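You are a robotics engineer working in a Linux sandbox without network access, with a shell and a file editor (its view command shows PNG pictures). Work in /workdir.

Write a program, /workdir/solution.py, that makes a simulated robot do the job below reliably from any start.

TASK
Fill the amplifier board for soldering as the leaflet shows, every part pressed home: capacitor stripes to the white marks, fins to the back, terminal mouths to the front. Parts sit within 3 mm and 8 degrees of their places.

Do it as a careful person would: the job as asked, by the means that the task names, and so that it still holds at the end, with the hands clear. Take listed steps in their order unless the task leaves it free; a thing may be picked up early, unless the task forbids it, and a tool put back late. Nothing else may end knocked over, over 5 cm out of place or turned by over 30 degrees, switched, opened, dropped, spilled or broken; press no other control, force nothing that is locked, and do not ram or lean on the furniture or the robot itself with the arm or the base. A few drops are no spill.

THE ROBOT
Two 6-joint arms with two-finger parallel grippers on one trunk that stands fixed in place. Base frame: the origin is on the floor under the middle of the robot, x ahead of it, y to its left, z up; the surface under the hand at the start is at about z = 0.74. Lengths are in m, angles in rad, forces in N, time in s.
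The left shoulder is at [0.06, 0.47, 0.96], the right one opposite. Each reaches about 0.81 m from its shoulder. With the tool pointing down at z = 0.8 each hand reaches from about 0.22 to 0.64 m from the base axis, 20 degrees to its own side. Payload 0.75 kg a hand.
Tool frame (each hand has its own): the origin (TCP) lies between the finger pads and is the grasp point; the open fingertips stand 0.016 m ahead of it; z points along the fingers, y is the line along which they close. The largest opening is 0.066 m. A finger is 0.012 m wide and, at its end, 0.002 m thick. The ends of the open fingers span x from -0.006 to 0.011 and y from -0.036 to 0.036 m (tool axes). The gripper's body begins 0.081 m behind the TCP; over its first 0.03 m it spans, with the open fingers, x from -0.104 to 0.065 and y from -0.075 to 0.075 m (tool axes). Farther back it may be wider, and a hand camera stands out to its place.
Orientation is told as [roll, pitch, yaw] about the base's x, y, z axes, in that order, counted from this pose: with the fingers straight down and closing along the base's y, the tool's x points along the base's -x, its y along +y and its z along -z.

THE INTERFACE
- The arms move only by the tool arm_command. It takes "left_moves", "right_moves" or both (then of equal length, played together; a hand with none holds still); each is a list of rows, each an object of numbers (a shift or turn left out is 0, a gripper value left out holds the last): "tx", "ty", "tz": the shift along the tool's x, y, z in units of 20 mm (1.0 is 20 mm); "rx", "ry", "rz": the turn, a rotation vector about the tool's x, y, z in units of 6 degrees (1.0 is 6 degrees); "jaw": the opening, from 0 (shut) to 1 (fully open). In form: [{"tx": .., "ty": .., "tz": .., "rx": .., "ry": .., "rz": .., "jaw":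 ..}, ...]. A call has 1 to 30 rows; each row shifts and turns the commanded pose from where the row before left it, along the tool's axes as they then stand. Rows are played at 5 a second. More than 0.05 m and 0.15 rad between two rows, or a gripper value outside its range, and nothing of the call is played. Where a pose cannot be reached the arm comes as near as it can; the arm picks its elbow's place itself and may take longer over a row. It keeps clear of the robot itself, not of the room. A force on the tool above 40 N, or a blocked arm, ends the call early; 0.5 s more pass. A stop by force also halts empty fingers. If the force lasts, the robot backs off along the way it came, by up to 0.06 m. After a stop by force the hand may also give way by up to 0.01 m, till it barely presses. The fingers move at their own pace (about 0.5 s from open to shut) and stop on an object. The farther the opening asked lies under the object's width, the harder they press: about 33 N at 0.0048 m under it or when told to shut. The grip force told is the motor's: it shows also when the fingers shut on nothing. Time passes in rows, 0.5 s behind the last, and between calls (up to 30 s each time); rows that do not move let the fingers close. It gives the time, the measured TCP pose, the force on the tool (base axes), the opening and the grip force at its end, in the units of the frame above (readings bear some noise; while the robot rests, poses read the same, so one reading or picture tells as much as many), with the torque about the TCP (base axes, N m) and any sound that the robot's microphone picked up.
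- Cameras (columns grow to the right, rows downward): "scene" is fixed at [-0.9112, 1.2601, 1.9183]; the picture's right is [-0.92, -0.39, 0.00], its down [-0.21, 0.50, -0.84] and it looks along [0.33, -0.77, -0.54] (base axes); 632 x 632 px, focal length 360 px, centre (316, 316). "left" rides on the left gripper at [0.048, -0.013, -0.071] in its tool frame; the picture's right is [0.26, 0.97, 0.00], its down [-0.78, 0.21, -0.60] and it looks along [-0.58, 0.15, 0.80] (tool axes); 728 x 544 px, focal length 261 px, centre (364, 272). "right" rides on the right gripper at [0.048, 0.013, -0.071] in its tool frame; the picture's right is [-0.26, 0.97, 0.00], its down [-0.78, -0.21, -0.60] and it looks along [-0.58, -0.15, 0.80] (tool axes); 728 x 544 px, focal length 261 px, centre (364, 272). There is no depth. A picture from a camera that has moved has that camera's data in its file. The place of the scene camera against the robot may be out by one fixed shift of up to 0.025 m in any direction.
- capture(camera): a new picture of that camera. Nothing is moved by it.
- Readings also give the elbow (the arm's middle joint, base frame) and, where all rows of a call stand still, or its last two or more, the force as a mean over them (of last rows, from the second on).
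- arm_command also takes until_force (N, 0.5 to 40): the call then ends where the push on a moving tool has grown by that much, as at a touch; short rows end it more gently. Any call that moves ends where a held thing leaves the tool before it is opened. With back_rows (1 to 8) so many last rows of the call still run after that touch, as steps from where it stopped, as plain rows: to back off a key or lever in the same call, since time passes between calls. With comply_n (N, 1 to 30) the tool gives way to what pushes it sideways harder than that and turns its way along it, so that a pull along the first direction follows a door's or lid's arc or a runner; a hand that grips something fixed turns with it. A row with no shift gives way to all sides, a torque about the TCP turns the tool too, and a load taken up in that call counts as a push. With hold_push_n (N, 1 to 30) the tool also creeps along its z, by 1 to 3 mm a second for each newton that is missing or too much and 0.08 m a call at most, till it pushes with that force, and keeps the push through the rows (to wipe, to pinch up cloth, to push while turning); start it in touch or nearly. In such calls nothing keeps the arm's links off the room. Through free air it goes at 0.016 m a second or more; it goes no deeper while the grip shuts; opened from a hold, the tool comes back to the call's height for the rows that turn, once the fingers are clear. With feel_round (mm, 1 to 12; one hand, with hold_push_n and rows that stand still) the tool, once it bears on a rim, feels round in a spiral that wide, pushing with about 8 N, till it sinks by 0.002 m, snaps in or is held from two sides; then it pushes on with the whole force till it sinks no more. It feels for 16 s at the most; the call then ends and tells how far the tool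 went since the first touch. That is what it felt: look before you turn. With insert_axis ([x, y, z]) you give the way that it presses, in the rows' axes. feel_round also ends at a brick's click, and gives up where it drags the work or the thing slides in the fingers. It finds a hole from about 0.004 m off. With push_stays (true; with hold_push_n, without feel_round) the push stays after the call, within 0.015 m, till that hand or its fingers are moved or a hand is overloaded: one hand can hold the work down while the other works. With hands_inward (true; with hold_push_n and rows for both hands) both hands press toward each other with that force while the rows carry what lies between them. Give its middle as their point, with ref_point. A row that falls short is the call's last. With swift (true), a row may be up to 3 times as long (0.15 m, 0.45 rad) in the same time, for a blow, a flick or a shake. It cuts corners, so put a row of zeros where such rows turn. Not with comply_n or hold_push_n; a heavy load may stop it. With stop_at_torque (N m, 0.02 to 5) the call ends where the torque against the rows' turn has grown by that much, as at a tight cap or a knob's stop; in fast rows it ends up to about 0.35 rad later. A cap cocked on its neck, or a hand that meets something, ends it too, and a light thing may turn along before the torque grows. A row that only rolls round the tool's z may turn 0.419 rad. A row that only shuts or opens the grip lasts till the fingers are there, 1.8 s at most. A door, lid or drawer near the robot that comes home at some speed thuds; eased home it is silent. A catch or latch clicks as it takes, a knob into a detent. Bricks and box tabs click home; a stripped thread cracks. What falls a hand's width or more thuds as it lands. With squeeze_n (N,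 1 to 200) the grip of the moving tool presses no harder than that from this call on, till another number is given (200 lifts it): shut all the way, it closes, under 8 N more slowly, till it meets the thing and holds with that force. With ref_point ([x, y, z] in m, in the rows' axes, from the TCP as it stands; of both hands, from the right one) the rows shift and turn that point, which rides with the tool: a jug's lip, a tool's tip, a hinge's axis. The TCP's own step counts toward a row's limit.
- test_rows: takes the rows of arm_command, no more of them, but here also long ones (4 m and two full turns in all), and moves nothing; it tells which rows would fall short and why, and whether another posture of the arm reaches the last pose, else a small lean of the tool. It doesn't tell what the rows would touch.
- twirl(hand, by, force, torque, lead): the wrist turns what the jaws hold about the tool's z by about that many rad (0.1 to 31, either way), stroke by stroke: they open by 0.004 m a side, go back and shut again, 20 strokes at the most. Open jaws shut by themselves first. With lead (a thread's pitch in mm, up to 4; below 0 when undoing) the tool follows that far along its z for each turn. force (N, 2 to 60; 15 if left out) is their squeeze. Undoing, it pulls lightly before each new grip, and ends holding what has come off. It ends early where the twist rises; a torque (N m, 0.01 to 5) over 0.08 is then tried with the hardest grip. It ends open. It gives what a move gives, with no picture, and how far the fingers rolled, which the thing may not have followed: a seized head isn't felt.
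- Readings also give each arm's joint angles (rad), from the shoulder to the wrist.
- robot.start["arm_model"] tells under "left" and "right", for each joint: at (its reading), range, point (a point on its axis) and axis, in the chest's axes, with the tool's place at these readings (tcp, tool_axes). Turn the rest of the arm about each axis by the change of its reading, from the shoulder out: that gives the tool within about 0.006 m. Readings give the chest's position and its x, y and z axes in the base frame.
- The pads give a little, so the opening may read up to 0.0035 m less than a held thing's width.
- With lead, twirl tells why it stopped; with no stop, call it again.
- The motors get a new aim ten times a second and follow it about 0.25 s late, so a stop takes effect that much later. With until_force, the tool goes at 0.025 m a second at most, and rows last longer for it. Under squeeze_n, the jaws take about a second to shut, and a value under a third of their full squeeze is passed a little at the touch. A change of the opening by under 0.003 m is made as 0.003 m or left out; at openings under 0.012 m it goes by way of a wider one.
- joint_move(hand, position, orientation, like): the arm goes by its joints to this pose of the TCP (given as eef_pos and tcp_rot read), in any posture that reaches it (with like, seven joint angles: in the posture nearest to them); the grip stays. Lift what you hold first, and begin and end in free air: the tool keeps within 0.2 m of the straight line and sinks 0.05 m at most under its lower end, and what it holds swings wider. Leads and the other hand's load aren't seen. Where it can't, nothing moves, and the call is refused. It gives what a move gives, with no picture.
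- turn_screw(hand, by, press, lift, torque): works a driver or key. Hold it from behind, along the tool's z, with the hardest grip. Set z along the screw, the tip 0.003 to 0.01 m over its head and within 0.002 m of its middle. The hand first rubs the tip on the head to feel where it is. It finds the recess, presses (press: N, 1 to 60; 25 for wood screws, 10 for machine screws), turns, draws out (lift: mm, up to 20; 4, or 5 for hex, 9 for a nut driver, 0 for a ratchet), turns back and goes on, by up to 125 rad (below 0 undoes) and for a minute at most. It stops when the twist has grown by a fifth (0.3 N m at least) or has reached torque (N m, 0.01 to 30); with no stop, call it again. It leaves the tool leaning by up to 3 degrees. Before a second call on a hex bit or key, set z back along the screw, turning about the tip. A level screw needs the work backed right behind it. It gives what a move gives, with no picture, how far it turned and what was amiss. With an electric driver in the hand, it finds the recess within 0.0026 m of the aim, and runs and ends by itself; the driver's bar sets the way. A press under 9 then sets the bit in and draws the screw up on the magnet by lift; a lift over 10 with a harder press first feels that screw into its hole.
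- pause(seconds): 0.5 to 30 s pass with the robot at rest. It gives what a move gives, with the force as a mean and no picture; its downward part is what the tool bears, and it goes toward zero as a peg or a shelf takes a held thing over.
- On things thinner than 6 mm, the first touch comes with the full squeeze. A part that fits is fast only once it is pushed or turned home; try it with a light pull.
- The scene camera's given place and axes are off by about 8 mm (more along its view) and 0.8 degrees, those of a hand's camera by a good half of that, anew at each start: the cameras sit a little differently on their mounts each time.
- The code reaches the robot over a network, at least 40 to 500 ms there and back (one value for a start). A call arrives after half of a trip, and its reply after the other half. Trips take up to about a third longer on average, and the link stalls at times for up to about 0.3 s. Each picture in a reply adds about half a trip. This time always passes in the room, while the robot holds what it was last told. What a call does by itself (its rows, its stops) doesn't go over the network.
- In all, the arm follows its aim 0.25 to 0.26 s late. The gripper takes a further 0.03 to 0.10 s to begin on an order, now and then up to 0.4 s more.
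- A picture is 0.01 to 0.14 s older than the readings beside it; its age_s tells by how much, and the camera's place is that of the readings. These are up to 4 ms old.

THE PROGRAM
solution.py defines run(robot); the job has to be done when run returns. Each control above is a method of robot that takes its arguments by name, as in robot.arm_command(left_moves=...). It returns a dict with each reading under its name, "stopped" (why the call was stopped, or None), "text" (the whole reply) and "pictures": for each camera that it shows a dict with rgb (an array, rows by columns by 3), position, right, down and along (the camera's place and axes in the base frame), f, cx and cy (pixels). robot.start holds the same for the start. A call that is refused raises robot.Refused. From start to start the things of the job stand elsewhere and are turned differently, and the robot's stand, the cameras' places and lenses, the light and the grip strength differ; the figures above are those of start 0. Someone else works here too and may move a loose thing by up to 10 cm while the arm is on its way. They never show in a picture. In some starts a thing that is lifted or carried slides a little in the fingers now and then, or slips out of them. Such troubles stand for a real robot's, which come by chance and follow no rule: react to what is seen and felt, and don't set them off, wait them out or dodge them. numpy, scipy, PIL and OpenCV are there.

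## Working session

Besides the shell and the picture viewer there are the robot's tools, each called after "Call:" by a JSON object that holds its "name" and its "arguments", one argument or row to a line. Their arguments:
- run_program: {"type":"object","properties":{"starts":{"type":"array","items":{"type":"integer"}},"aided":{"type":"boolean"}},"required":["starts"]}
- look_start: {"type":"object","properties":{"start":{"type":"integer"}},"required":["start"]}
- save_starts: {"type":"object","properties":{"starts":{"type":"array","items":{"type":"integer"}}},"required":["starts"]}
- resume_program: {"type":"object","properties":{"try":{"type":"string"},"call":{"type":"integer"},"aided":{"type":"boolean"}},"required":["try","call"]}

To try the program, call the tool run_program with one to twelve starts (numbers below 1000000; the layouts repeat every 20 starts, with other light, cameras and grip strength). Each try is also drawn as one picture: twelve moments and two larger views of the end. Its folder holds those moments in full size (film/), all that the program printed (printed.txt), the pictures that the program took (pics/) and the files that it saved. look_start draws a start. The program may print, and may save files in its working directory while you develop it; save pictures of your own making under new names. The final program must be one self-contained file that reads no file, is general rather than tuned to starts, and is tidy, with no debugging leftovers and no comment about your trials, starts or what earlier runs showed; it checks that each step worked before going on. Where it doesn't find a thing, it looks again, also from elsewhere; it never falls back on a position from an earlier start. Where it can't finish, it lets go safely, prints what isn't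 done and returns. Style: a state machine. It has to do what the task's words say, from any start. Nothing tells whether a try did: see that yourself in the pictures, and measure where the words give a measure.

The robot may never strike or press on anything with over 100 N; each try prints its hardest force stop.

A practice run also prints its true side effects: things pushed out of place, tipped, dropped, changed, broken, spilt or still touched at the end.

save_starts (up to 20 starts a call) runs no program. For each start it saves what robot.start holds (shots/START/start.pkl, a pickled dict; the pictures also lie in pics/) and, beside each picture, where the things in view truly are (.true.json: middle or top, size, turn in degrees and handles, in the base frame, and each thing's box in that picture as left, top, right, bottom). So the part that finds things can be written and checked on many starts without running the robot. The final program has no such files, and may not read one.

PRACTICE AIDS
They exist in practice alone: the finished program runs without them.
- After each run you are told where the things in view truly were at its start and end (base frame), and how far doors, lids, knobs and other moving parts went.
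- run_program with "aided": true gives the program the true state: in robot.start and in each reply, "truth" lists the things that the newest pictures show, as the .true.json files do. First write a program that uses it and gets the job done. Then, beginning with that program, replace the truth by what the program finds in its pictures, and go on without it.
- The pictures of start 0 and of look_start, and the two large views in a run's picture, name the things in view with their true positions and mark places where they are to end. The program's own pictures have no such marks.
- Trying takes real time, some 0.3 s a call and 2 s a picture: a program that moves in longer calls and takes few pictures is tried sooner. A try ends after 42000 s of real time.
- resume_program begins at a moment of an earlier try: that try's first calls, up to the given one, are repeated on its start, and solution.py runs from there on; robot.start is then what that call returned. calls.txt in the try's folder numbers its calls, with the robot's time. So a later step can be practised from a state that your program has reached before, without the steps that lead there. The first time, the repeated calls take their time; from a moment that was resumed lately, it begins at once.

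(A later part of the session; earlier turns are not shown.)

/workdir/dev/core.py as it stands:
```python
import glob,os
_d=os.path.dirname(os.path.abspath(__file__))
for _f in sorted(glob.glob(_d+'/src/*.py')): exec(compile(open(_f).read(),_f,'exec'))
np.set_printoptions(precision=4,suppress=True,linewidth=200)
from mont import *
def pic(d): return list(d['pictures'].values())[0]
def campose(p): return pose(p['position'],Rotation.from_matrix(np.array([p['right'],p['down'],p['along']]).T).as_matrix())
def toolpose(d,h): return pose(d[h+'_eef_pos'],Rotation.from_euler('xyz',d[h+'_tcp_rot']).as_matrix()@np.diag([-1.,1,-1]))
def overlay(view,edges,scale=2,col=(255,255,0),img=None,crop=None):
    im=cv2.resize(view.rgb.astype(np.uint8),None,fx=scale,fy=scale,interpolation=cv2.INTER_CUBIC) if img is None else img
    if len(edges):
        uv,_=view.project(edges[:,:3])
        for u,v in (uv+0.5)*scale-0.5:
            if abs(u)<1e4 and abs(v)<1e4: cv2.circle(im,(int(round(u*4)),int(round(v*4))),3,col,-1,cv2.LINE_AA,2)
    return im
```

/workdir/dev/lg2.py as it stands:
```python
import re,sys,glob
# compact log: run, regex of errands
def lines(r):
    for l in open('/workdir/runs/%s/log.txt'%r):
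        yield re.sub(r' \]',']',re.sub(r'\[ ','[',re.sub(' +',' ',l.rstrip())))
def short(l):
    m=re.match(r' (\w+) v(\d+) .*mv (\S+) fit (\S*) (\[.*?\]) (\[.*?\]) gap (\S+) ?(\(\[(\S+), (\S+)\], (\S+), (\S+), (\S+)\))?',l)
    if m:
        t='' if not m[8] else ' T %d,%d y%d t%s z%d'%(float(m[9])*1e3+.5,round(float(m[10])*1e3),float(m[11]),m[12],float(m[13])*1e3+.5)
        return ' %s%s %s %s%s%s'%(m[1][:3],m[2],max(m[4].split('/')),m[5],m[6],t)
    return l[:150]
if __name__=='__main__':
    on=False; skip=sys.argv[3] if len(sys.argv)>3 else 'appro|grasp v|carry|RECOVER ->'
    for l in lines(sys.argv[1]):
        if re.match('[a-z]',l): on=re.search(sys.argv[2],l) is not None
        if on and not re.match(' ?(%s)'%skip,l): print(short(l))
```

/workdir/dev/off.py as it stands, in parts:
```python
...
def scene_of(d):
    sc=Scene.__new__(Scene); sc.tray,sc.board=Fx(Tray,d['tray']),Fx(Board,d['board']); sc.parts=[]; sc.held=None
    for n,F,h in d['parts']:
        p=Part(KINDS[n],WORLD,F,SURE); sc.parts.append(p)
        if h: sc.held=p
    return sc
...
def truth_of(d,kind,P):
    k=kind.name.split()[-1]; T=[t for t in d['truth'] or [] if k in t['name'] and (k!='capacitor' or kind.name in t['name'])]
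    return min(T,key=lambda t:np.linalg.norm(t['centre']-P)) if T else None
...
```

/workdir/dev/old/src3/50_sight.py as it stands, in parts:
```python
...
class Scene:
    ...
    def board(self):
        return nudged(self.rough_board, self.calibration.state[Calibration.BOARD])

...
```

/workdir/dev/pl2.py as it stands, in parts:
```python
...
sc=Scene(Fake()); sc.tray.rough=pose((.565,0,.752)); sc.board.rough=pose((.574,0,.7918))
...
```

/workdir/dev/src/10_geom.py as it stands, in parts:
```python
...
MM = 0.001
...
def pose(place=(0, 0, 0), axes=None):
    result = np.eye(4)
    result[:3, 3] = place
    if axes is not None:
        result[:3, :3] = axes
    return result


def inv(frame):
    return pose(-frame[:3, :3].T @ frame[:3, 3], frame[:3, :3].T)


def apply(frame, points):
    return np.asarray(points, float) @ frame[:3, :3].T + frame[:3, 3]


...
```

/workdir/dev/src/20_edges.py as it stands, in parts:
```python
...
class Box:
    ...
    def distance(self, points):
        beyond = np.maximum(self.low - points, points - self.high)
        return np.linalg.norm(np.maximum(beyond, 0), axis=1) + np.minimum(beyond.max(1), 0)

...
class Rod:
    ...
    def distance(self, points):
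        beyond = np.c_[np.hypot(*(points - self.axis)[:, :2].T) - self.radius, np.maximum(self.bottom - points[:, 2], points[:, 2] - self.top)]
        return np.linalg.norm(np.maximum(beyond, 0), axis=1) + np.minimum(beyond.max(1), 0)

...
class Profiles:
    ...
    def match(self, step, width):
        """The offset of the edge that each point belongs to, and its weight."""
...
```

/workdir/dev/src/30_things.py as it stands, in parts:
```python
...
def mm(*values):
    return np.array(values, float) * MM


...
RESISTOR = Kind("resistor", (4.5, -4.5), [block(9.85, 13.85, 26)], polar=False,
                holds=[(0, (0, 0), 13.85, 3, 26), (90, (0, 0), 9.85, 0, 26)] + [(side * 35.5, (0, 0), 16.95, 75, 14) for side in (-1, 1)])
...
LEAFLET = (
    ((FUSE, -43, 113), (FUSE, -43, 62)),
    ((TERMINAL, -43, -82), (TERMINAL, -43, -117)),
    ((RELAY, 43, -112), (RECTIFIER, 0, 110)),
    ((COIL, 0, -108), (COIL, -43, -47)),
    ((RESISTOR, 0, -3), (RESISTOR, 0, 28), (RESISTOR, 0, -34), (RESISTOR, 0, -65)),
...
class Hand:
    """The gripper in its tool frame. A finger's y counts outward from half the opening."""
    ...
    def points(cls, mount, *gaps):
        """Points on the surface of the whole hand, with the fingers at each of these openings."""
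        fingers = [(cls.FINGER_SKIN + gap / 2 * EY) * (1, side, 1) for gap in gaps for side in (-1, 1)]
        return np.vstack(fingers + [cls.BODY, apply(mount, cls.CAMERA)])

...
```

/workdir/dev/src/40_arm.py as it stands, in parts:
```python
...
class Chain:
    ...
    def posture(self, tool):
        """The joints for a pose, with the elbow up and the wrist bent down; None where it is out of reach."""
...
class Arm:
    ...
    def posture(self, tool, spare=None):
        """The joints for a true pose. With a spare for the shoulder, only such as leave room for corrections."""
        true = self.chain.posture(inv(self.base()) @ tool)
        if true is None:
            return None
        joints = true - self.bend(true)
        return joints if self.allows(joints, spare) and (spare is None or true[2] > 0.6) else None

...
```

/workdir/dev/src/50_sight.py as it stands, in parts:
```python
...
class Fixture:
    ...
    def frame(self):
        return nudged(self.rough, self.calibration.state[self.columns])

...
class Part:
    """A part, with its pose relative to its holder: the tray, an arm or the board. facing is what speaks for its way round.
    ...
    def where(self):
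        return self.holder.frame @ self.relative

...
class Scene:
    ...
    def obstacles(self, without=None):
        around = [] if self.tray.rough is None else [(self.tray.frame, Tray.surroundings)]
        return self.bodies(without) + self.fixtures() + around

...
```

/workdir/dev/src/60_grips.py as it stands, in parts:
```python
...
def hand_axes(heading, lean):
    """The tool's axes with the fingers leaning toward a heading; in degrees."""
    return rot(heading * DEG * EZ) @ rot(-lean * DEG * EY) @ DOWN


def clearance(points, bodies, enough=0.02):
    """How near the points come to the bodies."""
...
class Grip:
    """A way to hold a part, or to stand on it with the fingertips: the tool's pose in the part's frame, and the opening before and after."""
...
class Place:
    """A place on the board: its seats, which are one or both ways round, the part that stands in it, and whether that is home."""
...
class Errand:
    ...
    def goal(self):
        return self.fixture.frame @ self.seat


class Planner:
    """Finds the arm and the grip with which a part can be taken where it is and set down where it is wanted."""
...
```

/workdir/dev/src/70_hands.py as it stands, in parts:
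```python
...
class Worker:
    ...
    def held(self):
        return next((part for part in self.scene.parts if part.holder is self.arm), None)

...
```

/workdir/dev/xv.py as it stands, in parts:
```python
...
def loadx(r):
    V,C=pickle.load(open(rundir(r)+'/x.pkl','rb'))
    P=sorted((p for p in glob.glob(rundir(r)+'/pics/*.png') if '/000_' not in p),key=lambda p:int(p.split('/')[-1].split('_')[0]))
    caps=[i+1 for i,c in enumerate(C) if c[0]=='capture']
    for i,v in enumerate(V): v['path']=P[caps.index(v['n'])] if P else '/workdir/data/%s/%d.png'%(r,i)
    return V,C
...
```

```bash
cd /workdir/dev && sed -n 1,75p src/40_arm.py; cat off.py | head -40; for r in $(grep -l "^resistor.*hd -36" ../runs/032_*/log.txt); do r=$(basename $(dirname $r)); ./py lg2.py $r "resistor.*hd -36" | grep -E "resistor|land|inse "; done
```

```text
# ---------------------------------------------------------------- arms

JOINTS = [0, 1, 3, 4, 5, 6]     # the readings hold one joint that the arm hasn't
DOWN = np.diag([-1.0, 1.0, -1.0])


def cross_matrix(vector):
    return np.array([[0, -vector[2], vector[1]], [vector[2], 0, -vector[0]], [-vector[1], vector[0], 0]])


def lever(offset):
    """Turns the step of a frame into the step of a frame that is fixed to it at this offset."""
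    result = np.eye(6)
    result[:3, 3:] = -cross_matrix(offset)
    return result


def both(axes):
    return np.kron(np.eye(2), axes)


class Chain:
    """An arm's joints as its model tells them."""

    def __init__(self, model, chest):
        self.zero, self.range = np.array(model["at"])[JOINTS], np.array(model["range"])[JOINTS]
        self.points, self.axes = np.array(model["point"])[JOINTS] + chest, unit(np.array(model["axis"])[JOINTS])
        self.tool = pose(model["tcp"] + chest, Rotation.from_matrix(np.array(model["tool_axes"]).T).as_matrix())

    def forward(self, joints):
        """The tool's pose and its Jacobian."""
        turn, shift, axes, points = np.eye(3), np.zeros(3), np.empty((6, 3)), np.empty((6, 3))
        for i in range(6):
            axes[i], points[i] = turn @ self.axes[i], turn @ self.points[i] + shift
            turn = turn @ rot(self.axes[i] * (joints[i] - self.zero[i]))
            shift = points[i] - turn @ self.points[i]
        tool = pose(shift, turn) @ self.tool
        return tool, np.vstack([np.cross(axes, tool[:3, 3] - points).T, axes.T])

    def posture(self, tool):
        """The joints for a pose, with the elbow up and the wrist bent down; None where it is out of reach."""
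        shoulder, elbow, wrist = self.points[[1, 2, 4]]
        upper, fore, hand = (np.linalg.norm(link) for link in (elbow - shoulder, wrist - elbow, self.tool[:3, 3] - wrist))
        reach = apply(tool, -hand * EZ) - shoulder
        cosine = (reach @ reach - upper ** 2 - fore ** 2) / (2 * upper * fore)
        if abs(cosine) > 0.999:
            return None
        ahead, bend = np.cross(self.axes[1], EZ), np.arccos(cosine)
        first, second = (np.arctan2(link @ ahead, link[2]) for link in (elbow - shoulder, wrist - elbow))
        slope = np.arctan2(np.hypot(*reach[:2]), reach[2]) - np.arctan2(fore * np.sin(bend), upper + fore * cosine)
        mirror = np.sign(self.axes[0, 2])
        arm = self.zero[:3] + (mirror * np.arctan2(np.cross(ahead, reach)[2], ahead @ reach), slope - first, bend - second + first)
        rest = self.forward(np.r_[arm, 0, 0, 0])[0][:3, :3].T @ tool[:3, :3]
        return np.r_[arm, Rotation.from_matrix(rest).as_euler("ZYZ") * (mirror, 1, mirror)]

    def inverse(self, tool, joints):
        """The joints for a pose, found from joints nearby; None where it is out of reach."""
        joints = np.array(joints, float)
        for _ in range(40):
            reached, jacobian = self.forward(joints)
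            error = difference(tool, reached)
            if np.abs(error).max() < 1e-6:
                return joints
            step = np.linalg.solve(jacobian.T @ jacobian + 1e-7 * np.eye(6), jacobian.T @ error)
            joints += step * min(1, 0.3 / np.abs(step).max())
        return None


class Sighting:
    """What a picture told of a thing's pose in the camera's frame, as a step about the eye.

    predict() gives that pose as the calibration has it, and how the calibration's state moves it.
    """
from xv import *
class Fx:
    def __init__(s,shape,frame): s.shape,s.frame,s.rough,s.lost=shape,frame,frame,False
WORLD=Fx(None,np.eye(4))
def scene_of(d):
    sc=Scene.__new__(Scene); sc.tray,sc.board=Fx(Tray,d['tray']),Fx(Board,d['board']); sc.parts=[]; sc.held=None
    for n,F,h in d['parts']:
        p=Part(KINDS[n],WORLD,F,SURE); sc.parts.append(p)
        if h: sc.held=p
    return sc
def view_of(d):
    v=mkview(d); mask=np.zeros(v.free.shape,np.uint8)
    for f in Hand.fingers(d['gap']): cv2.fillConvexPoly(mask,cv2.convexHull(np.clip(v.project(apply(d['tool'],f))[0],-3000,3000).astype(np.int32)),1)
    v.free=cv2.dilate(mask,np.ones((7,7),np.uint8))==0
    return v
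def truth_of(d,kind,P):
    k=kind.name.split()[-1]; T=[t for t in d['truth'] or [] if k in t['name'] and (k!='capacitor' or kind.name in t['name'])]
    return min(T,key=lambda t:np.linalg.norm(t['centre']-P)) if T else None
def tilt(F): return np.degrees(np.arccos(np.clip(F[2,2],-1,1)))
resistor [0. -3.] [0.1 280.1] left hd -36 ln 33 h 13 -> board call 500 t 1064
 land [0.7 -0. 6.3] calls 32 2.5/1.3/1.1/1.7/0.9/2.5/0.7
 inse 5:0.8,1.6,4.8(13) 10:0.9,1.5,3.7(16) 14:0.9,1.4,2.3(19)
 land [1.1 0.2 5.1] calls 9 1.7/1.2
resistor [0. -3.] [0.3 279.9] left hd -36 ln 36 h 13 -> board call 723 t 1637
 land [-0.7 0.6 5.] calls 30 1.6/2.6/1.2/2.0/1.1/2.6/0.9
 inse 5:0.3,0.5,5.0(13) 10:0.8,0.7,4.9(19)
 TROUBLE INSERT the resistor isn't seen between the fingers call 775
 land [-0.3 0.7 4.7] calls 5 0.8
 land [0.4 1.1 4.] calls 16 1.4/0.8/1.6/1.1
resistor [0. -3.] [0.8 254.9] left hd -36 ln 33 h 13 -> board call 820 t 1829
 land [0.3 -0.8 7.4] calls 33 3.0/0.9/1.1/1.3/1.7/0.9
 inse 5:0.5,0.0,5.4(9) 10:0.6,0.3,4.3(18) 14:-0.5,1.0,-1.1(17)S
```

```bash
cd /workdir/dev && grep -n "class Hand" -A48 src/40_arm.py | cut -c1-190; for r in $(ls ../runs | grep 032_); do ./py lg2.py $r "resistor .0. -3\.\]" | grep -E "resistor|land|inse " | sed -E 's/resistor [^ ]+ [^ ]+ [^ ]+ [^ ]+ //; s/ -> .*//; s/land \[[^]]*\] calls//; s/:[-0-9.]+,[-0-9.]+,/:/g' | tr '\n' ' '; echo; done
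```

```text
left hd -0 ln 54 h 17   10 2.2/0.7  inse 5:4.6(8) 10:-0.0(11)S 
left hd -0 ln 54 h 21   26 1.9/1.0/1.4/0.9/0.1  inse 5:3.7(9) 10:-0.6(13)S 
left hd -0 ln 57 h 21   3 0.4  inse 5:4.4(9) 10:3.8(15) 14:2.2(19) 18:1.8(23) 22:1.5(26) 26:1.3(24)   9 3.2/1.3/1.2 
left hd -0 ln 54 h 21   5 0.7  inse 5:3.9(8) 10:0.5(12)S 
left hd -0 ln 54 h 13   10 2.2/0.4  inse 5:5.9(9) 10:2.0(12) 14:-1.0(16)S 
left hd -36 ln 33 h 13   32 2.5/1.3/1.1/1.7/0.9/2.5/0.7  inse 5:4.8(13) 10:3.7(16) 14:2.3(19)   9 1.7/1.2 
left hd -0 ln 51 h 13   33 1.1/0.8/1.0/2.5/2.0/0.7  inse 5:3.8(7) 10:-1.4(12)S 
left hd -0 ln 54 h 13   9 1.0/0.2  inse 5:4.7(8) 10:-0.5(13)S 
left hd -0 ln 51 h 13   8 1.8/0.4  inse 5:6.5(7) 10:6.3(16)   32 1.7/1.2/1.3/1.8/1.1/1.0/0.8  inse 5:4.2(9) 10:1.7(15) 14:-0.9(18)S 
left hd -36 ln 36 h 13   30 1.6/2.6/1.2/2.0/1.1/2.6/0.9  inse 5:5.0(13) 10:4.9(19)  TROUBLE INSERT the fingers call 775   5 0.8   16 1.4/0.8/1.6/1.1 left hd -36 ln 33 h 13   33 3.0/0.9/1.1/1.3/1.7/0.9  inse 5:5.4(9) 10:4.3(18) 14:-1.1(17)S 
left hd -0 ln 51 h 13   16 1.9/1.4/1.4/0.4  inse 5:2.8(9) 10:-0.8(15)S 
left hd -0 ln 54 h 21   6 0.7/0.6  inse 5:6.2(11) 10:-0.3(12)S 
```

```bash
cd /workdir/dev && grep -n "class Hand" -A40 src/*.py | cut -d- -f3- | cut -c1-190; cat > t19.py <<'EOF'
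from off import *
V,C=loadx('033_start342')
for i in (494,495,497,504,505,507,509,516,517):
    d=V[i]; sc=scene_of(d); P=apply(d['tool'],Hand.points(d['mount'],d['gap']))
    best=[]
    for F,S in sc.obstacles(sc.held):
        L=apply(inv(F),P)
        for s in S:
            D=s.distance(L); best.append((D.min()*1e3,apply(inv(d['tool']),P[D.argmin()])*1e3,apply(inv(d['board']),P[D.argmin()])*1e3))
    best.sort(key=lambda b:b[0]); t=truth_of(d,sc.held.kind,sc.held.where[:3,3])
    print(i,d['tag'],'%.1f'%best[0][0],best[0][1].round(),best[0][2].round(),'est',(apply(inv(d['board'])@sc.held.where,mm(0,0,10))*1e3).round(1),t['centre'])
EOF
./py t19.py
```

```text
src/30_things.py:212:class Hand:
    """The gripper in its tool frame. A finger's y counts outward from half the opening."""
    OPENING, PAD, TIP = 66 * MM, mm(2.5, 0, 12), mm(5.5, 0, 17)
    FINGER = np.array([(-1.5, 0, 15.5), (6.5, 0.3, 17), (-1.5, 2, 15.5), (6.5, 2.2, 17), (-23.5, 6, -45), (-26, 7, -54), (-22, 7.5, -59), (17.6, 7.8, -59),
                       (25.2, 7.2, -52), (23.8, 6.4, -44.5), (16.6, 27.7, -58.4), (21.9, 21.1, -41.1), (25.2, 25.6, -44.9), (16.9, 21, -29),
                       (-16.9, 21, -29), (-24, 26, -50)]) * MM
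    BULGE, ROOT = mm((24, 30, -47), (21, 29.5, -37), (19, 24.5, -31), (-20, 30, -40)), Box((-26, 7.5, -90), (17, 28, -55)).corners
    LINES = (((-1.35, -0.11, 14.8), (-23.3, 6.04, -45.3), (1, 0, -0.3)), ((7.6, 1.0, 16.8), (16.9, 21.0, -29.0), (-1, -0.5, -0.3)))
    FINGER_SKIN = np.vstack([FINGER[:4], skin(FINGER, 4 * MM)])
    BODY = np.vstack([skin(Box(*box).corners, 10 * MM) for box in (((-25, -77, -110), (25, 77, -74)), ((-105, -29, -146), (30, 29, -98)),
                                                                   ((-30, -30, -215), (32, 30, -146)))])
    CAMERA = skin(Box((-9, -9, -19), (9, 9, 0)).corners, 4 * MM)

    @classmethod
    def points(cls, mount, *gaps):
        """Points on the surface of the whole hand, with the fingers at each of these openings."""
        fingers = [(cls.FINGER_SKIN + gap / 2 * EY) * (1, side, 1) for gap in gaps for side in (-1, 1)]
        return np.vstack(fingers + [cls.BODY, apply(mount, cls.CAMERA)])

    @classmethod
    def fingers(cls, gap):
        """The convex pieces of the hand that its camera sees."""
        return [(piece + gap / 2 * EY) * (1, side, 1) for piece in (np.vstack([cls.FINGER, cls.BULGE]), cls.ROOT) for side in (-1, 1)]

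    @classmethod
    def outline(cls, gap):
        return np.vstack([segment((mm(*start) + gap / 2 * EY) * (1, side, 1), (mm(*end) + gap / 2 * EY) * (1, side, 1),
                                  np.multiply(inward, (1, side, 1)), STEP, MUCH_DARKER, MM) for start, end, inward in cls.LINES for side in (-1, 1)])
494 INSERT 22.9 [ 16. -12. -16.] [-26.   2.  49.] est [ 2.6 -3.7 30.5] [0.576, -0.004, 0.821]
495 PRESS 11.2 [ 18. -12. -24.] [-34.   6.  41.] est [ 0.2 -3.9 16.9] [0.573, -0.003, 0.809]
497 PRESS 5.1 [ 18. -13. -23.] [-35.  10.  36.] est [ 0.3 -3.6 17.5] [0.573, -0.003, 0.809]
504 INSERT 32.4 [ 15. -16. -11.] [-20.  -3.  54.] est [ 7.2 -2.9 41.4] [0.581, -0.003, 0.833]
505 PRESS 10.9 [ 6. 10. 17.] [ 6.  4. 10.] est [ 1.3 -5.3 17. ] [0.574, -0.005, 0.809]
507 PRESS 7.8 [ 19. -16. -27.] [-37.   7.  38.] est [ 0.5 -2.7 15.4] [0.574, -0.002, 0.807]
509 PRESS 8.2 [ 19. -13. -27.] [-34.   9.  39.] est [-1.1 -1.3 17. ] [0.572, -0.001, 0.809]
516 INSERT 33.5 [ 14. -12. -11.] [-18.  -1.  57.] est [ 7.1 -4.  41. ] [0.581, -0.004, 0.832]
517 PRESS 12.0 [  6. -10.  17.] [ -6. -10.  11.] est [ 0.2 -3.1 16.4] [0.574, -0.003, 0.808]
```

```bash
cd /workdir/dev && cat > st6.py <<'EOF'
import re,os,collections
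from lg2 import lines
S=collections.defaultdict(list)
for r in sorted(os.listdir('/workdir/runs')):
    if not os.path.exists('/workdir/runs/%s/log.txt'%r) or int(r[:3])<20: continue
    cur=None
    for l in lines(r):
        m=re.match(r'resistor \[0. -3.\] \[.*?\] (\w+) hd (\S+) ln (\S+) h (\S+) -> board',l)
        if re.match('[a-z]',l): cur=None
        if m: cur=[]; S[('diag' if int(m[2])%90 else 'flat%d'%int(m[2]), int(m[3]) if int(m[2])%90==0 else 0)].append((r,cur))
        if cur is not None and l.startswith(' inse '): cur.append('S' if l.endswith('S') else 'p' if float(l.split()[-1].split(',')[2].split('(')[0])<3.4 else 'x')
for k,v in sorted(S.items()): print(k,len(v),' '.join((r[1:3]+'/'+r[9:]+':' if k[0]=='diag' else '')+''.join(c) for r,c in v))
EOF
./py st6.py; cat pl3.py | head -40
```

```text
('diag', 0) 43 21/2: 22/10:S 22/2: 22/2: 22/2: 22/2: 22/2: 22/2: 22/2: 22/2: 22/3:xpp 22/3:pS 22/6:S 22/9:S 23/4:xx 23/5:xxx 23/5:xxx 23/5:xxx 23/5:xxx 23/5:xxp 23/8:S 24/4:xxxxxx 24/4:xS 26/204:xx 26/205:x 26/208:S 27/212:xxS 28/224:S 28/225: 28/225:xxxxxx 28/225: 28/225:x 28/225:xxxxxx 28/225: 28/225:xxxxxx 29/312:S 32/328:p 32/332:x 32/332:S 33/342: 33/342:xx 33/342:xxx 33/342:x
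('flat0', 42) 1 S
('flat0', 51) 22 S S S S S S S S S S S  S  S  p S xS S xS S
('flat0', 54) 27 xxx xxx xpx S S S p S   S   xS S S p S S S S S S S S S S
('flat0', 57) 12 xxx xxx xxx S  S S S S xS S p
('flat180', 51) 1 xxS
from pl2 import *
sc.parts=[Part(k,sc.board,sc.board.frame@pose(mm(x,y,0))) for st in LEAFLET[1:7] for k,x,y in st]
T=Part(TRANSISTOR,sc.tray,pose((.64,.28,.7645))); sc.parts.append(T); P=Planner(sc,T); goal=sc.board.frame@pose(mm(41,-20,0))
pts=np.array([(2.2,-11.9),(13.4,-11.9),(2.2,11.9),(13.4,11.9)])
for arm in sc.arms[:1]:
  for play in (8,5):
    print('play',play)
    for hd in (0,-10,-18,-25,-33,-41,-50,-65,-80,-90):
        c=np.array([-np.sin(hd*DEG),np.cos(hd*DEG)]); p=pts if hd>-45 else np.vstack([pts,[(-2.5,-7.75),(-2.5,7.75)]]); w=np.ptp(p@c); mid=(p[np.argmax(p@c)]+p[np.argmin(p@c)])/2 if hd%90 else (6.,0); out=[]
        for lean in range(36,76,3):
            for h in np.arange(7,30,2):
                g=Grip(pose(mm(*mid,h),hand_axes(hd,lean))@pose(-Hand.PAD),w*MM); g.opening=(w+play)*MM
                if arm.posture(goal@g.tool,PRESS_SPARE) is None: break
                if P.cost(arm,g,goal,PRESS_SPARE)<np.inf: out.append('%d:h%d'%(lean,h)); break
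        print('  ',hd,round(w,1),out)
```

```bash
cd /workdir/dev && for r in 028_start225 024_start4 023_start5; do echo == $r; ./py lg2.py $r "resistor .0. -3\.\].*hd -3.*board" | grep -E "^resistor|inse | pre|TROUBLE" | sed -E 's/resistor [^ ]+ [^ ]+ //; s/ -> .*//; s/ pre[0-9]+ ([0-9.]+) \[[^]]*\] \[[^]]*\]/\1/; s/ inse 5:([^ ]*) .* [0-9]+:/ \1 ../; s/ inse 5:/ /; s/ 10:/ /' | awk '/^ -?[0-9]/{printf "%s ",$0; next}{print}' | cut -c1-110 | head -26; done
```

```text
== 028_start225
[0.3 280.] left hd -36 ln 48 h 13
[-74.9 329.1] left hd -36 ln 39 h 13
 TROUBLE GRASP the so that the hand has no room at its seat call 1758
== 024_start4
[0.2 280.] left hd -36 ln 42 h 13
 0.5,-0.1,5.9(8) 0.9,0.3,5.4(17)  pre113 0.67 [-0.2 0.1 -0.4][-1.6 -2.4 -0.8] T 574,-4 y-88 t0 z791
 -0.4,-0.0,7.4(8) -0.4,0.3,5.4(18)  pre115 0.59 [-0.7 0. 0.3][-0.7 -0.3 -1.8] T 574,-3 y-87 t1 z791
 -0.2,0.2,5.6(7) -0.3,0.5,5.6(15)  pre117 0.55 [0.2 -0.1 -0.8][-0.4 -0.2 -0.6] T 575,-3 y-88 t1 z791
 0.1,1.7,6.5(5) -0.1,1.7,6.4(16)  pre119 0.55 [-1. -0.7 -0.4][-2.9 -5.3 -4.6] T 573,0 y-81 t3 z792
 -0.5,0.0,6.3(10) -0.6,0.2,6.2(16)  pre121 0.54 [0. 0.2 0.1][-1.3 1.8 -2.6] T 576,-1 y-86 t0 z792
 0.3,-0.4,6.6(8) -0.1,-0.3,6.4(16)  pre123 0.59 [-1.7 0. 0.4][-23.7 -3.4 -34.4] T 573,-4 y-49 t12 z791
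 TROUBLE INSERT the in call 721
[0.4 255.4] left hd -36 ln 36 h 13
 -0.3,-0.0,5.6(8) -0.2,0.2,5.2(16)  pre131 0.63 [-0.6 0.2 0.7][-1.2 -1.5 -1.] T 574,-3 y-88 t0 z791
 0.4,0.2,3.9(8) 0.1,0.2,-0.5(10)S 
== 023_start5
[0.2 280.1] left hd -36 ln 48 h 13
 0.5,0.1,6.2(8) 8:0.4,0.1,5.9(11)  -0.3,1.0,6.0(10) 8:-0.2,1.2,5.8(16)  0.7,0.6,7.1(10) 8:0.3,0.3,5.3(14)  TRO
 TROUBLE SET_DOWN the into its slot call 703
[0.6 247.4] left hd -36 ln 33 h 13
 -0.6,-0.3,6.6(10) 8:-0.5,-0.3,6.6(15)  0.6,-0.4,7.0(11) 8:0.8,-0.5,6.0(11)  1.6,0.9,4.7(13) ..1.2,0.8,4.1(16)
[-0.5 256.] left hd -36 ln 48 h 13
 0.4,0.4,5.4(10) 8:0.5,0.4,5.0(13)  0.8,0.7,5.3(10) 8:0.8,0.7,4.8(13)  0.8,-0.5,5.6(7) 8:0.9,-0.7,5.2(14)  TRO
[0.6 305.8] left hd -36 ln 42 h 13
 0.1,-1.1,6.0(9) 8:0.2,-1.0,5.8(14)  0.1,0.5,5.7(8) 8:0.1,0.6,5.5(12)  0.3,0.5,5.6(9) 8:0.1,0.6,5.6(13)  TROUB
[0.6 255.4] left hd -36 ln 48 h 13
 0.7,0.7,7.1(10) 8:0.5,0.5,6.0(11)  0.3,-1.7,6.8(11)  0.9,0.3,3.7(9) 8:0.6,0.3,3.1(12) 
```

```bash
cd /workdir/dev && cat pl2.py | head -24; sed -n 76,332p src/40_arm.py | grep -n "class Arm" -A175 | cut -d- -f2- | cut -c1-180
```

```text
from core import *
import pickle,time
exec(open('xlib.py').read().split('class Rec')[0])
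class Fake:
    start=pickle.load(open('../shots/2/start.pkl','rb')); Refused=Exception
sc=Scene(Fake()); sc.tray.rough=pose((.565,0,.752)); sc.board.rough=pose((.574,0,.7918))
sc.parts=[Part(k,sc.tray,pose((x,y,.7645 if k is not FUSE else .7584),rot(EZ*np.pi*f))) for k,x,y,f in LAYOUT]
def desc(g):
    R=g.tool[:3,:3]; return 'heading %4.0f lean %3.0f h %2.0f w %2.0f'%(np.degrees(np.arctan2(-R[0,1],R[1,1])),np.degrees(np.arcsin(R[2,0]*-1)),apply(g.tool,Hand.PAD)[2]*1e3,g.width*1e3)
if __name__=='__main__':
  for step in LEAFLET:
    places=[Place(*p) for p in step]
    while places:
        kind=places[0].kind; t=time.time()
        e=next_errand(sc,[p for p in places if p.kind is kind],[p for p in sc.parts if p.kind is kind and p.holder is sc.tray]); part=e.part; P=Planner(sc,part)
        print('%-17s'%kind.name,places[0].seats[0][:2,3],part.where[:2,3],e.arm.name,desc(e.grip),'->',e.goal[:2,3],e.goal[0,0].round(),'costs %.0f %.0f %.0f'%(e.grip.cost,P.cost(e.arm,e.grip,part.where),P.cost(e.arm,e.grip,e.goal)),'t %.0f'%(time.time()-t),flush=True)
        part.give(e.fixture,e.goal)
        if e.fixture is sc.board:
            o=P.options(pushes(kind),[e.goal],PRESS_SPARE); print('      push',o[0][1].name,desc(o[0][2]),round(o[0][0]),len(o)); places.pop(0)
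61:class Arm:
    """One arm: its readings, where its tool truly is, and moves that allow for the play in its joints."""
    PLAY = np.array([5.5, 15.0, 4.0, 3.0, 2.5, 4.0]) * 1e-3       # half the dead band of each joint
    DROOP = np.array([0.0, -14.0, 8.0, 0.0, -6.0, 0.0]) * 1e-3    # aim minus reading in the middle of that band
    STIFFNESS = np.array([78.0, 230.0, 200.0, 52.0, 80.0, 10.0])     # N m per rad

    def __init__(self, robot, name, calibration):
        self.robot, self.name, self.calibration = robot, name, calibration
        self.side = 1 if name == "left" else -1
        self.first = 0 if name == "left" else Calibration.SIZE
        start = robot.start
        self.chain = Chain(start["arm_model"][name], np.array(start["chest position"]))
        self.shoulder = self.chain.points[1]
        self.sounds = ""
        self.read(start)
        self.told_mount = inv(self.told) @ camera_pose(start["pictures"][name])
        self.aim, self.last_look = self.joints.copy(), self.joints.copy()
        self.lead = np.array([self.DROOP - self.PLAY, self.DROOP + self.PLAY])     # aim minus reading on the way down and up

    def read(self, reply):
        self.joints = np.array(reply[self.name + "_joint angles"])[JOINTS]
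        self.refine(pose(reply[self.name + "_eef_pos"], Rotation.from_euler("xyz", reply[self.name + "_tcp_rot"]).as_matrix() @ DOWN))
        self.gap = reply[self.name + "_finger_gap"]
        self.force = np.array(reply.get(self.name + "_mean force", reply[self.name + "_ft_force"]))
        self.listen(reply)

    def listen(self, reply):
        self.sounds += str(reply.get("heard", ""))

    def snapped(self):
        return "snap" in self.sounds

    def touches(self):
        return self.force[2] > 8

    def refine(self, told):
        """Take the joints from a told pose of the tool, which is given more finely than they are."""
        exact = self.chain.inverse(told, self.joints)
        if exact is not None and np.abs(exact - self.joints).max() < 0.04:
            self.joints = exact
        self.told = told

    # where things truly are

    def part(self, piece):
        return self.calibration.state[self.first:self.first + Calibration.SIZE][piece]

    def base(self):
        return nudged(pose(self.shoulder), self.part(Calibration.BASE)) @ pose(-self.shoulder)

    def sag(self, joints):
        """How each joint's sag moves it; it grows with the reach beyond that joint."""
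        result = np.zeros((6, 3))
        result[[1, 2, 4], [0, 1, 2]] = self.chain.forward(joints)[1][2, [1, 2, 4]] / 0.5 + (1.0, 0.7, 0.1)
        return result

    def bend(self, joints):
        return self.part(Calibration.OFFSET) + self.sag(joints) @ self.part(Calibration.SAG)

    def tool_at(self, joints):
        return self.base() @ self.chain.forward(joints + self.bend(joints))[0]

    def joints_for(self, tool, near):
        true = self.chain.inverse(inv(self.base()) @ tool, near + self.bend(near))
        return None if true is None else true - self.bend(true)

    def posture(self, tool, spare=None):
        """The joints for a true pose. With a spare for the shoulder, only such as leave room for corrections."""
        true = self.chain.posture(inv(self.base()) @ tool)
        if true is None:
            return None
        joints = true - self.bend(true)
        return joints if self.allows(joints, spare) and (spare is None or true[2] > 0.6) else None

    def allows(self, joints, spare=None):
        """Whether the joints keep off their ends, and the elbow and the wrist are bent."""
        room = ((0, 0, 0.4, 0.05, 2.03, 0.05), (0, 0, 0, -0.05, 0, -0.05))
        if spare is not None:
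            room = ((0.1, 0.1, 0.5, 0.15, 2.1, 0.15), (-0.1, -spare, -0.3, -0.15, -0.1, -0.15))
        low, high = self.chain.range.T + room
        return (joints > low).all() and (joints < high).all()

    @property
    def tool(self):
        return self.tool_at(self.joints)

    frame = tool

    @property
    def mount(self):
        return nudged(self.told_mount, self.part(Calibration.MOUNT))

    def camera_at(self, joints):
        """The camera's pose, and how the calibration's state moves it."""
        tool, jacobian = self.chain.forward(joints + self.bend(joints))
        base, mount = self.base(), self.mount
        camera = base @ tool @ mount
        turning = both(base[:3, :3]) @ lever(tool[:3, :3] @ mount[:3, 3]) @ jacobian
        slope = np.zeros((6, len(self.calibration.state)))
        slope[:, self.first:self.first + Calibration.SIZE] = np.c_[
            turning, turning @ self.sag(joints), lever(camera[:3, 3] - apply(base, self.shoulder)), both((base @ tool)[:3, :3])]
        return camera, slope

    def seen_from_camera(self):
        """The tool's pose in the camera's frame, and how the calibration's state moves it."""
        slope = np.zeros((6, len(self.calibration.state)))
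        slope[:, self.first:self.first + Calibration.SIZE][:, Calibration.MOUNT] = -both(self.mount[:3, :3].T)
        return inv(self.mount), slope

    # moving

    def play(self, aims, opening=None, still=0):
        """Send the joints' aims as rows. Returns whether they were played to the end."""
        last, rows = self.chain.forward(self.aim)[0], []
        for aim in aims:
            new = self.chain.forward(aim)[0]
            step = difference(new, last)
            count = int(np.ceil(max(np.linalg.norm(step[:3]) / 0.049, np.linalg.norm(step[3:]) / 0.147, 1e-9)))
            for _ in range(count):
                local = both(last[:3, :3].T) @ step / count
                rows.append(dict(zip(("tx", "ty", "tz", "rx", "ry", "rz"), map(float, np.r_[local[:3] / 0.02, local[3:] / (6 * DEG)]))))
                last = nudged(last, step / count)
            self.aim = aim
        rows += [{"tx": 0.0} for _ in range(still)]
        if opening is not None:
            rows[0]["jaw"] = float(np.clip(opening / Hand.OPENING, 0, 1))
        for first in range(0, len(rows), 30):
            reply = self.robot.arm_command(**{self.name + "_moves": rows[first:first + 30]})
            self.read(reply)
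            if reply["stopped"] or "out of reach" in reply["text"]:
                self.aim = self.joints.copy()
                return False
        return True

    def follow(self, path, opening=None, still=0, learn=True):
        """Go through a list of joint readings, each joint's aim leading by its play."""
        lead, anchor, way, aims = np.clip(self.aim - self.joints, *self.lead), self.joints, np.zeros(6), []
        for joints in path:
            moved = np.abs(joints - anchor) > 0.0006
            way = np.where(moved, np.sign(joints - anchor), way)
            anchor = np.where(moved, joints, anchor)
            lead = np.where(way > 0, self.lead[1], np.where(way < 0, self.lead[0], lead))
            aims.append(joints + lead)
        played = self.play(aims, opening, still)
        if learn and played and not self.touches():
            miss = np.clip(path[-1] - self.joints, -0.012, 0.012) * np.abs(way)
            self.lead += miss * np.array([np.where(way < 0, 0.4, 0.15), np.where(way > 0, 0.4, 0.15)])
            middle, half = self.lead.mean(0), np.clip((self.lead[1] - self.lead[0]) / 2, 0.3 * self.PLAY, 1.7 * self.PLAY)
            self.lead = np.array([middle - half, middle + half])
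        return played

    def press(self, shift, force, point, rows=1):
        """Aim at the tool's pose moved by a shift, and beyond it by what the joints give under a force at a point."""
        tool, jacobian = self.chain.forward(self.joints + self.bend(self.joints))
        jacobian = lever(point - self.tool[:3, 3]) @ jacobian
        motion = np.linalg.solve(jacobian.T @ jacobian + np.diag([0, 1, 1, 0, 0, 0]) * 1e-3, jacobian[:3].T @ shift)
        torque = jacobian[:3].T @ force
        way = np.clip((motion + torque / self.STIFFNESS) / (2 * self.PLAY), -1, 1)
        way[1] = np.sign(torque[1])
        aim = self.joints + motion + self.lead.mean(0) + way * (self.lead[1] - self.lead[0]) / 2 + torque / self.STIFFNESS
        aim = np.clip(aim, self.chain.range[:, 0] + 0.01, self.chain.range[:, 1] - 0.01)
        return self.play([self.aim + (aim - self.aim) * (i + 1) / rows for i in range(rows)])

    def line(self, goal, stride=0.02):
        """The joints along the straight line to a pose of the tool; None where it leaves the arm's reach."""
        start, joints, path = self.tool, self.joints, []
        step = difference(goal, start)
        count = int(np.ceil(max(np.linalg.norm(step[:3]) / stride, np.linalg.norm(step[3:]) / 0.1, 1e-9)))
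        for i in range(1, count + 1):
            joints = self.joints_for(nudged(start, step * i / count), joints)
            if joints is None:
                return None
            path.append(joints)
        return path if self.allows(joints) else None

    def creep(self, goal, point):
```

```bash
cd /workdir/dev && cat > pl4.py <<'EOF'
from pl2 import *
arm=sc.arms[0]; print(arm.chain.range.T)
done=[(k,x,y) for st in LEAFLET[:4] for k,x,y in st]
sc.parts=[p for p in sc.parts if p.kind not in [k for k,_,_ in done]]+[Part(k,sc.board,sc.board.frame@Place(k,x,y).seats[0]) for k,x,y in done]
R=[p for p in sc.parts if p.kind is RESISTOR]; goal=sc.board.frame@pose(mm(0,-3,0))
for hd,w in ((0,13.85),(-90,9.85),(-35.5,16.95)):
  for lean in range(45 if hd%90==0 else 30,73 if hd%90==0 else 50,3):
    out=[]
    for h in (13,17,21)[:3 if hd%90==0 else 1]:
        g=Grip(pose(mm(0,0,h),hand_axes(hd,lean))@pose(-Hand.PAD),w*MM); q=arm.chain.posture(goal@g.tool)
        rm=lambda P,F:clearance(apply(F@g.tool,Hand.points(arm.mount,g.opening,g.width)),Planner(sc,P).obstacles,.009)*1e3
        out.append('h%d sp %.3f el %.2f w %.2f rm %.0f/%.0f/%.0f'%(h,arm.chain.range[1,1]-q[1],q[2],q[4],rm(R[0],goal),rm(R[0],R[0].where),rm(R[1],R[1].where)) if q is not None else '-')
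    print(hd,lean,' | '.join(out))
EOF
./py pl4.py
```

```text
[[-3.05 -1.82  0.03 -3.05 -1.83 -3.05]
 [ 3.05  1.22  3.11  3.05  2.2   3.05]]
0 45 h13 sp 0.000 el 0.52 w 0.99 rm 7/7/7 | h17 sp 0.007 el 0.52 w 1.00 rm 9/9/9 | h21 sp 0.013 el 0.52 w 1.00 rm 9/9/9
0 48 h13 sp 0.028 el 0.60 w 0.94 rm 7/7/7 | h17 sp 0.035 el 0.60 w 0.95 rm 9/9/9 | h21 sp 0.042 el 0.60 w 0.95 rm 9/9/9
0 51 h13 sp 0.045 el 0.66 w 0.91 rm 6/7/7 | h17 sp 0.053 el 0.67 w 0.91 rm 9/9/9 | h21 sp 0.060 el 0.67 w 0.92 rm 9/9/9
0 54 h13 sp 0.055 el 0.71 w 0.89 rm 5/7/7 | h17 sp 0.063 el 0.72 w 0.89 rm 7/9/9 | h21 sp 0.070 el 0.72 w 0.89 rm 9/9/9
0 57 h13 sp 0.058 el 0.75 w 0.87 rm 4/7/7 | h17 sp 0.067 el 0.76 w 0.87 rm 6/9/9 | h21 sp 0.075 el 0.76 w 0.88 rm 9/9/9
0 60 h13 sp 0.058 el 0.79 w 0.87 rm 3/7/6 | h17 sp 0.066 el 0.79 w 0.87 rm 5/9/9 | h21 sp 0.075 el 0.79 w 0.87 rm 7/9/9
0 63 h13 sp 0.053 el 0.81 w 0.87 rm 3/7/3 | h17 sp 0.062 el 0.81 w 0.87 rm 3/9/5 | h21 sp 0.070 el 0.82 w 0.87 rm 5/9/8
0 66 h13 sp 0.044 el 0.83 w 0.88 rm 3/7/1 | h17 sp 0.053 el 0.83 w 0.88 rm 3/9/2 | h21 sp 0.062 el 0.84 w 0.88 rm 4/9/4
0 69 h13 sp 0.032 el 0.84 w 0.90 rm 2/7/-2 | h17 sp 0.041 el 0.85 w 0.90 rm 3/9/-0 | h21 sp 0.051 el 0.85 w 0.90 rm 3/9/1
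0 72 h13 sp 0.016 el 0.85 w 0.92 rm 2/4/-5 | h17 sp 0.026 el 0.85 w 0.92 rm 3/8/-3 | h21 sp 0.036 el 0.86 w 0.92 rm 3/9/-1
-90 45 - | - | -
-90 48 h13 sp -0.098 el 0.35 w 1.10 rm 5/7/7 | h17 sp -0.090 el 0.35 w 1.11 rm 8/9/9 | h21 sp -0.082 el 0.35 w 1.11 rm 9/9/9
-90 51 h13 sp -0.055 el 0.46 w 1.05 rm 3/7/7 | h17 sp -0.047 el 0.46 w 1.05 rm 4/9/9 | h21 sp -0.039 el 0.47 w 1.05 rm 7/9/9
-90 54 h13 sp -0.036 el 0.53 w 1.02 rm 2/7/4 | h17 sp -0.027 el 0.53 w 1.02 rm 3/9/8 | h21 sp -0.019 el 0.54 w 1.02 rm 3/9/9
-90 57 h13 sp -0.026 el 0.58 w 1.00 rm 1/7/-0 | h17 sp -0.018 el 0.58 w 1.00 rm 2/9/4 | h21 sp -0.009 el 0.59 w 1.00 rm 3/9/8
-90 60 h13 sp -0.024 el 0.62 w 0.99 rm 0/3/1 | h17 sp -0.015 el 0.62 w 0.99 rm 1/7/1 | h21 sp -0.006 el 0.63 w 0.99 rm 1/9/3
-90 63 h13 sp -0.027 el 0.64 w 0.98 rm -2/-3/-0 | h17 sp -0.018 el 0.65 w 0.99 rm -0/1/2 | h21 sp -0.009 el 0.65 w 0.99 rm 0/5/2
-90 66 h13 sp -0.035 el 0.66 w 0.99 rm -3/-6/-3 | h17 sp -0.025 el 0.67 w 0.99 rm -2/-5/-1 | h21 sp -0.016 el 0.68 w 0.99 rm -1/-1/2
-90 69 h13 sp -0.047 el 0.67 w 1.00 rm -3/-6/-4 | h17 sp -0.037 el 0.68 w 1.00 rm -3/-6/-4 | h21 sp -0.027 el 0.69 w 1.00 rm -2/-6/-2
-90 72 h13 sp -0.063 el 0.68 w 1.01 rm -3/-6/-5 | h17 sp -0.052 el 0.69 w 1.01 rm -2/-6/-4 | h21 sp -0.042 el 0.69 w 1.01 rm -3/-6/-5
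-35.5 30 h13 sp 0.071 el 0.55 w 0.93 rm 7/7/7
-35.5 33 h13 sp 0.137 el 0.70 w 0.79 rm 7/7/7
-35.5 36 h13 sp 0.182 el 0.81 w 0.67 rm 7/7/7
-35.5 39 h13 sp 0.215 el 0.90 w 0.57 rm 7/7/7
-35.5 42 h13 sp 0.241 el 0.98 w 0.47 rm 7/7/7
-35.5 45 h13 sp 0.261 el 1.05 w 0.37 rm 7/7/7
-35.5 48 h13 sp 0.275 el 1.10 w 0.29 rm 7/7/7
```

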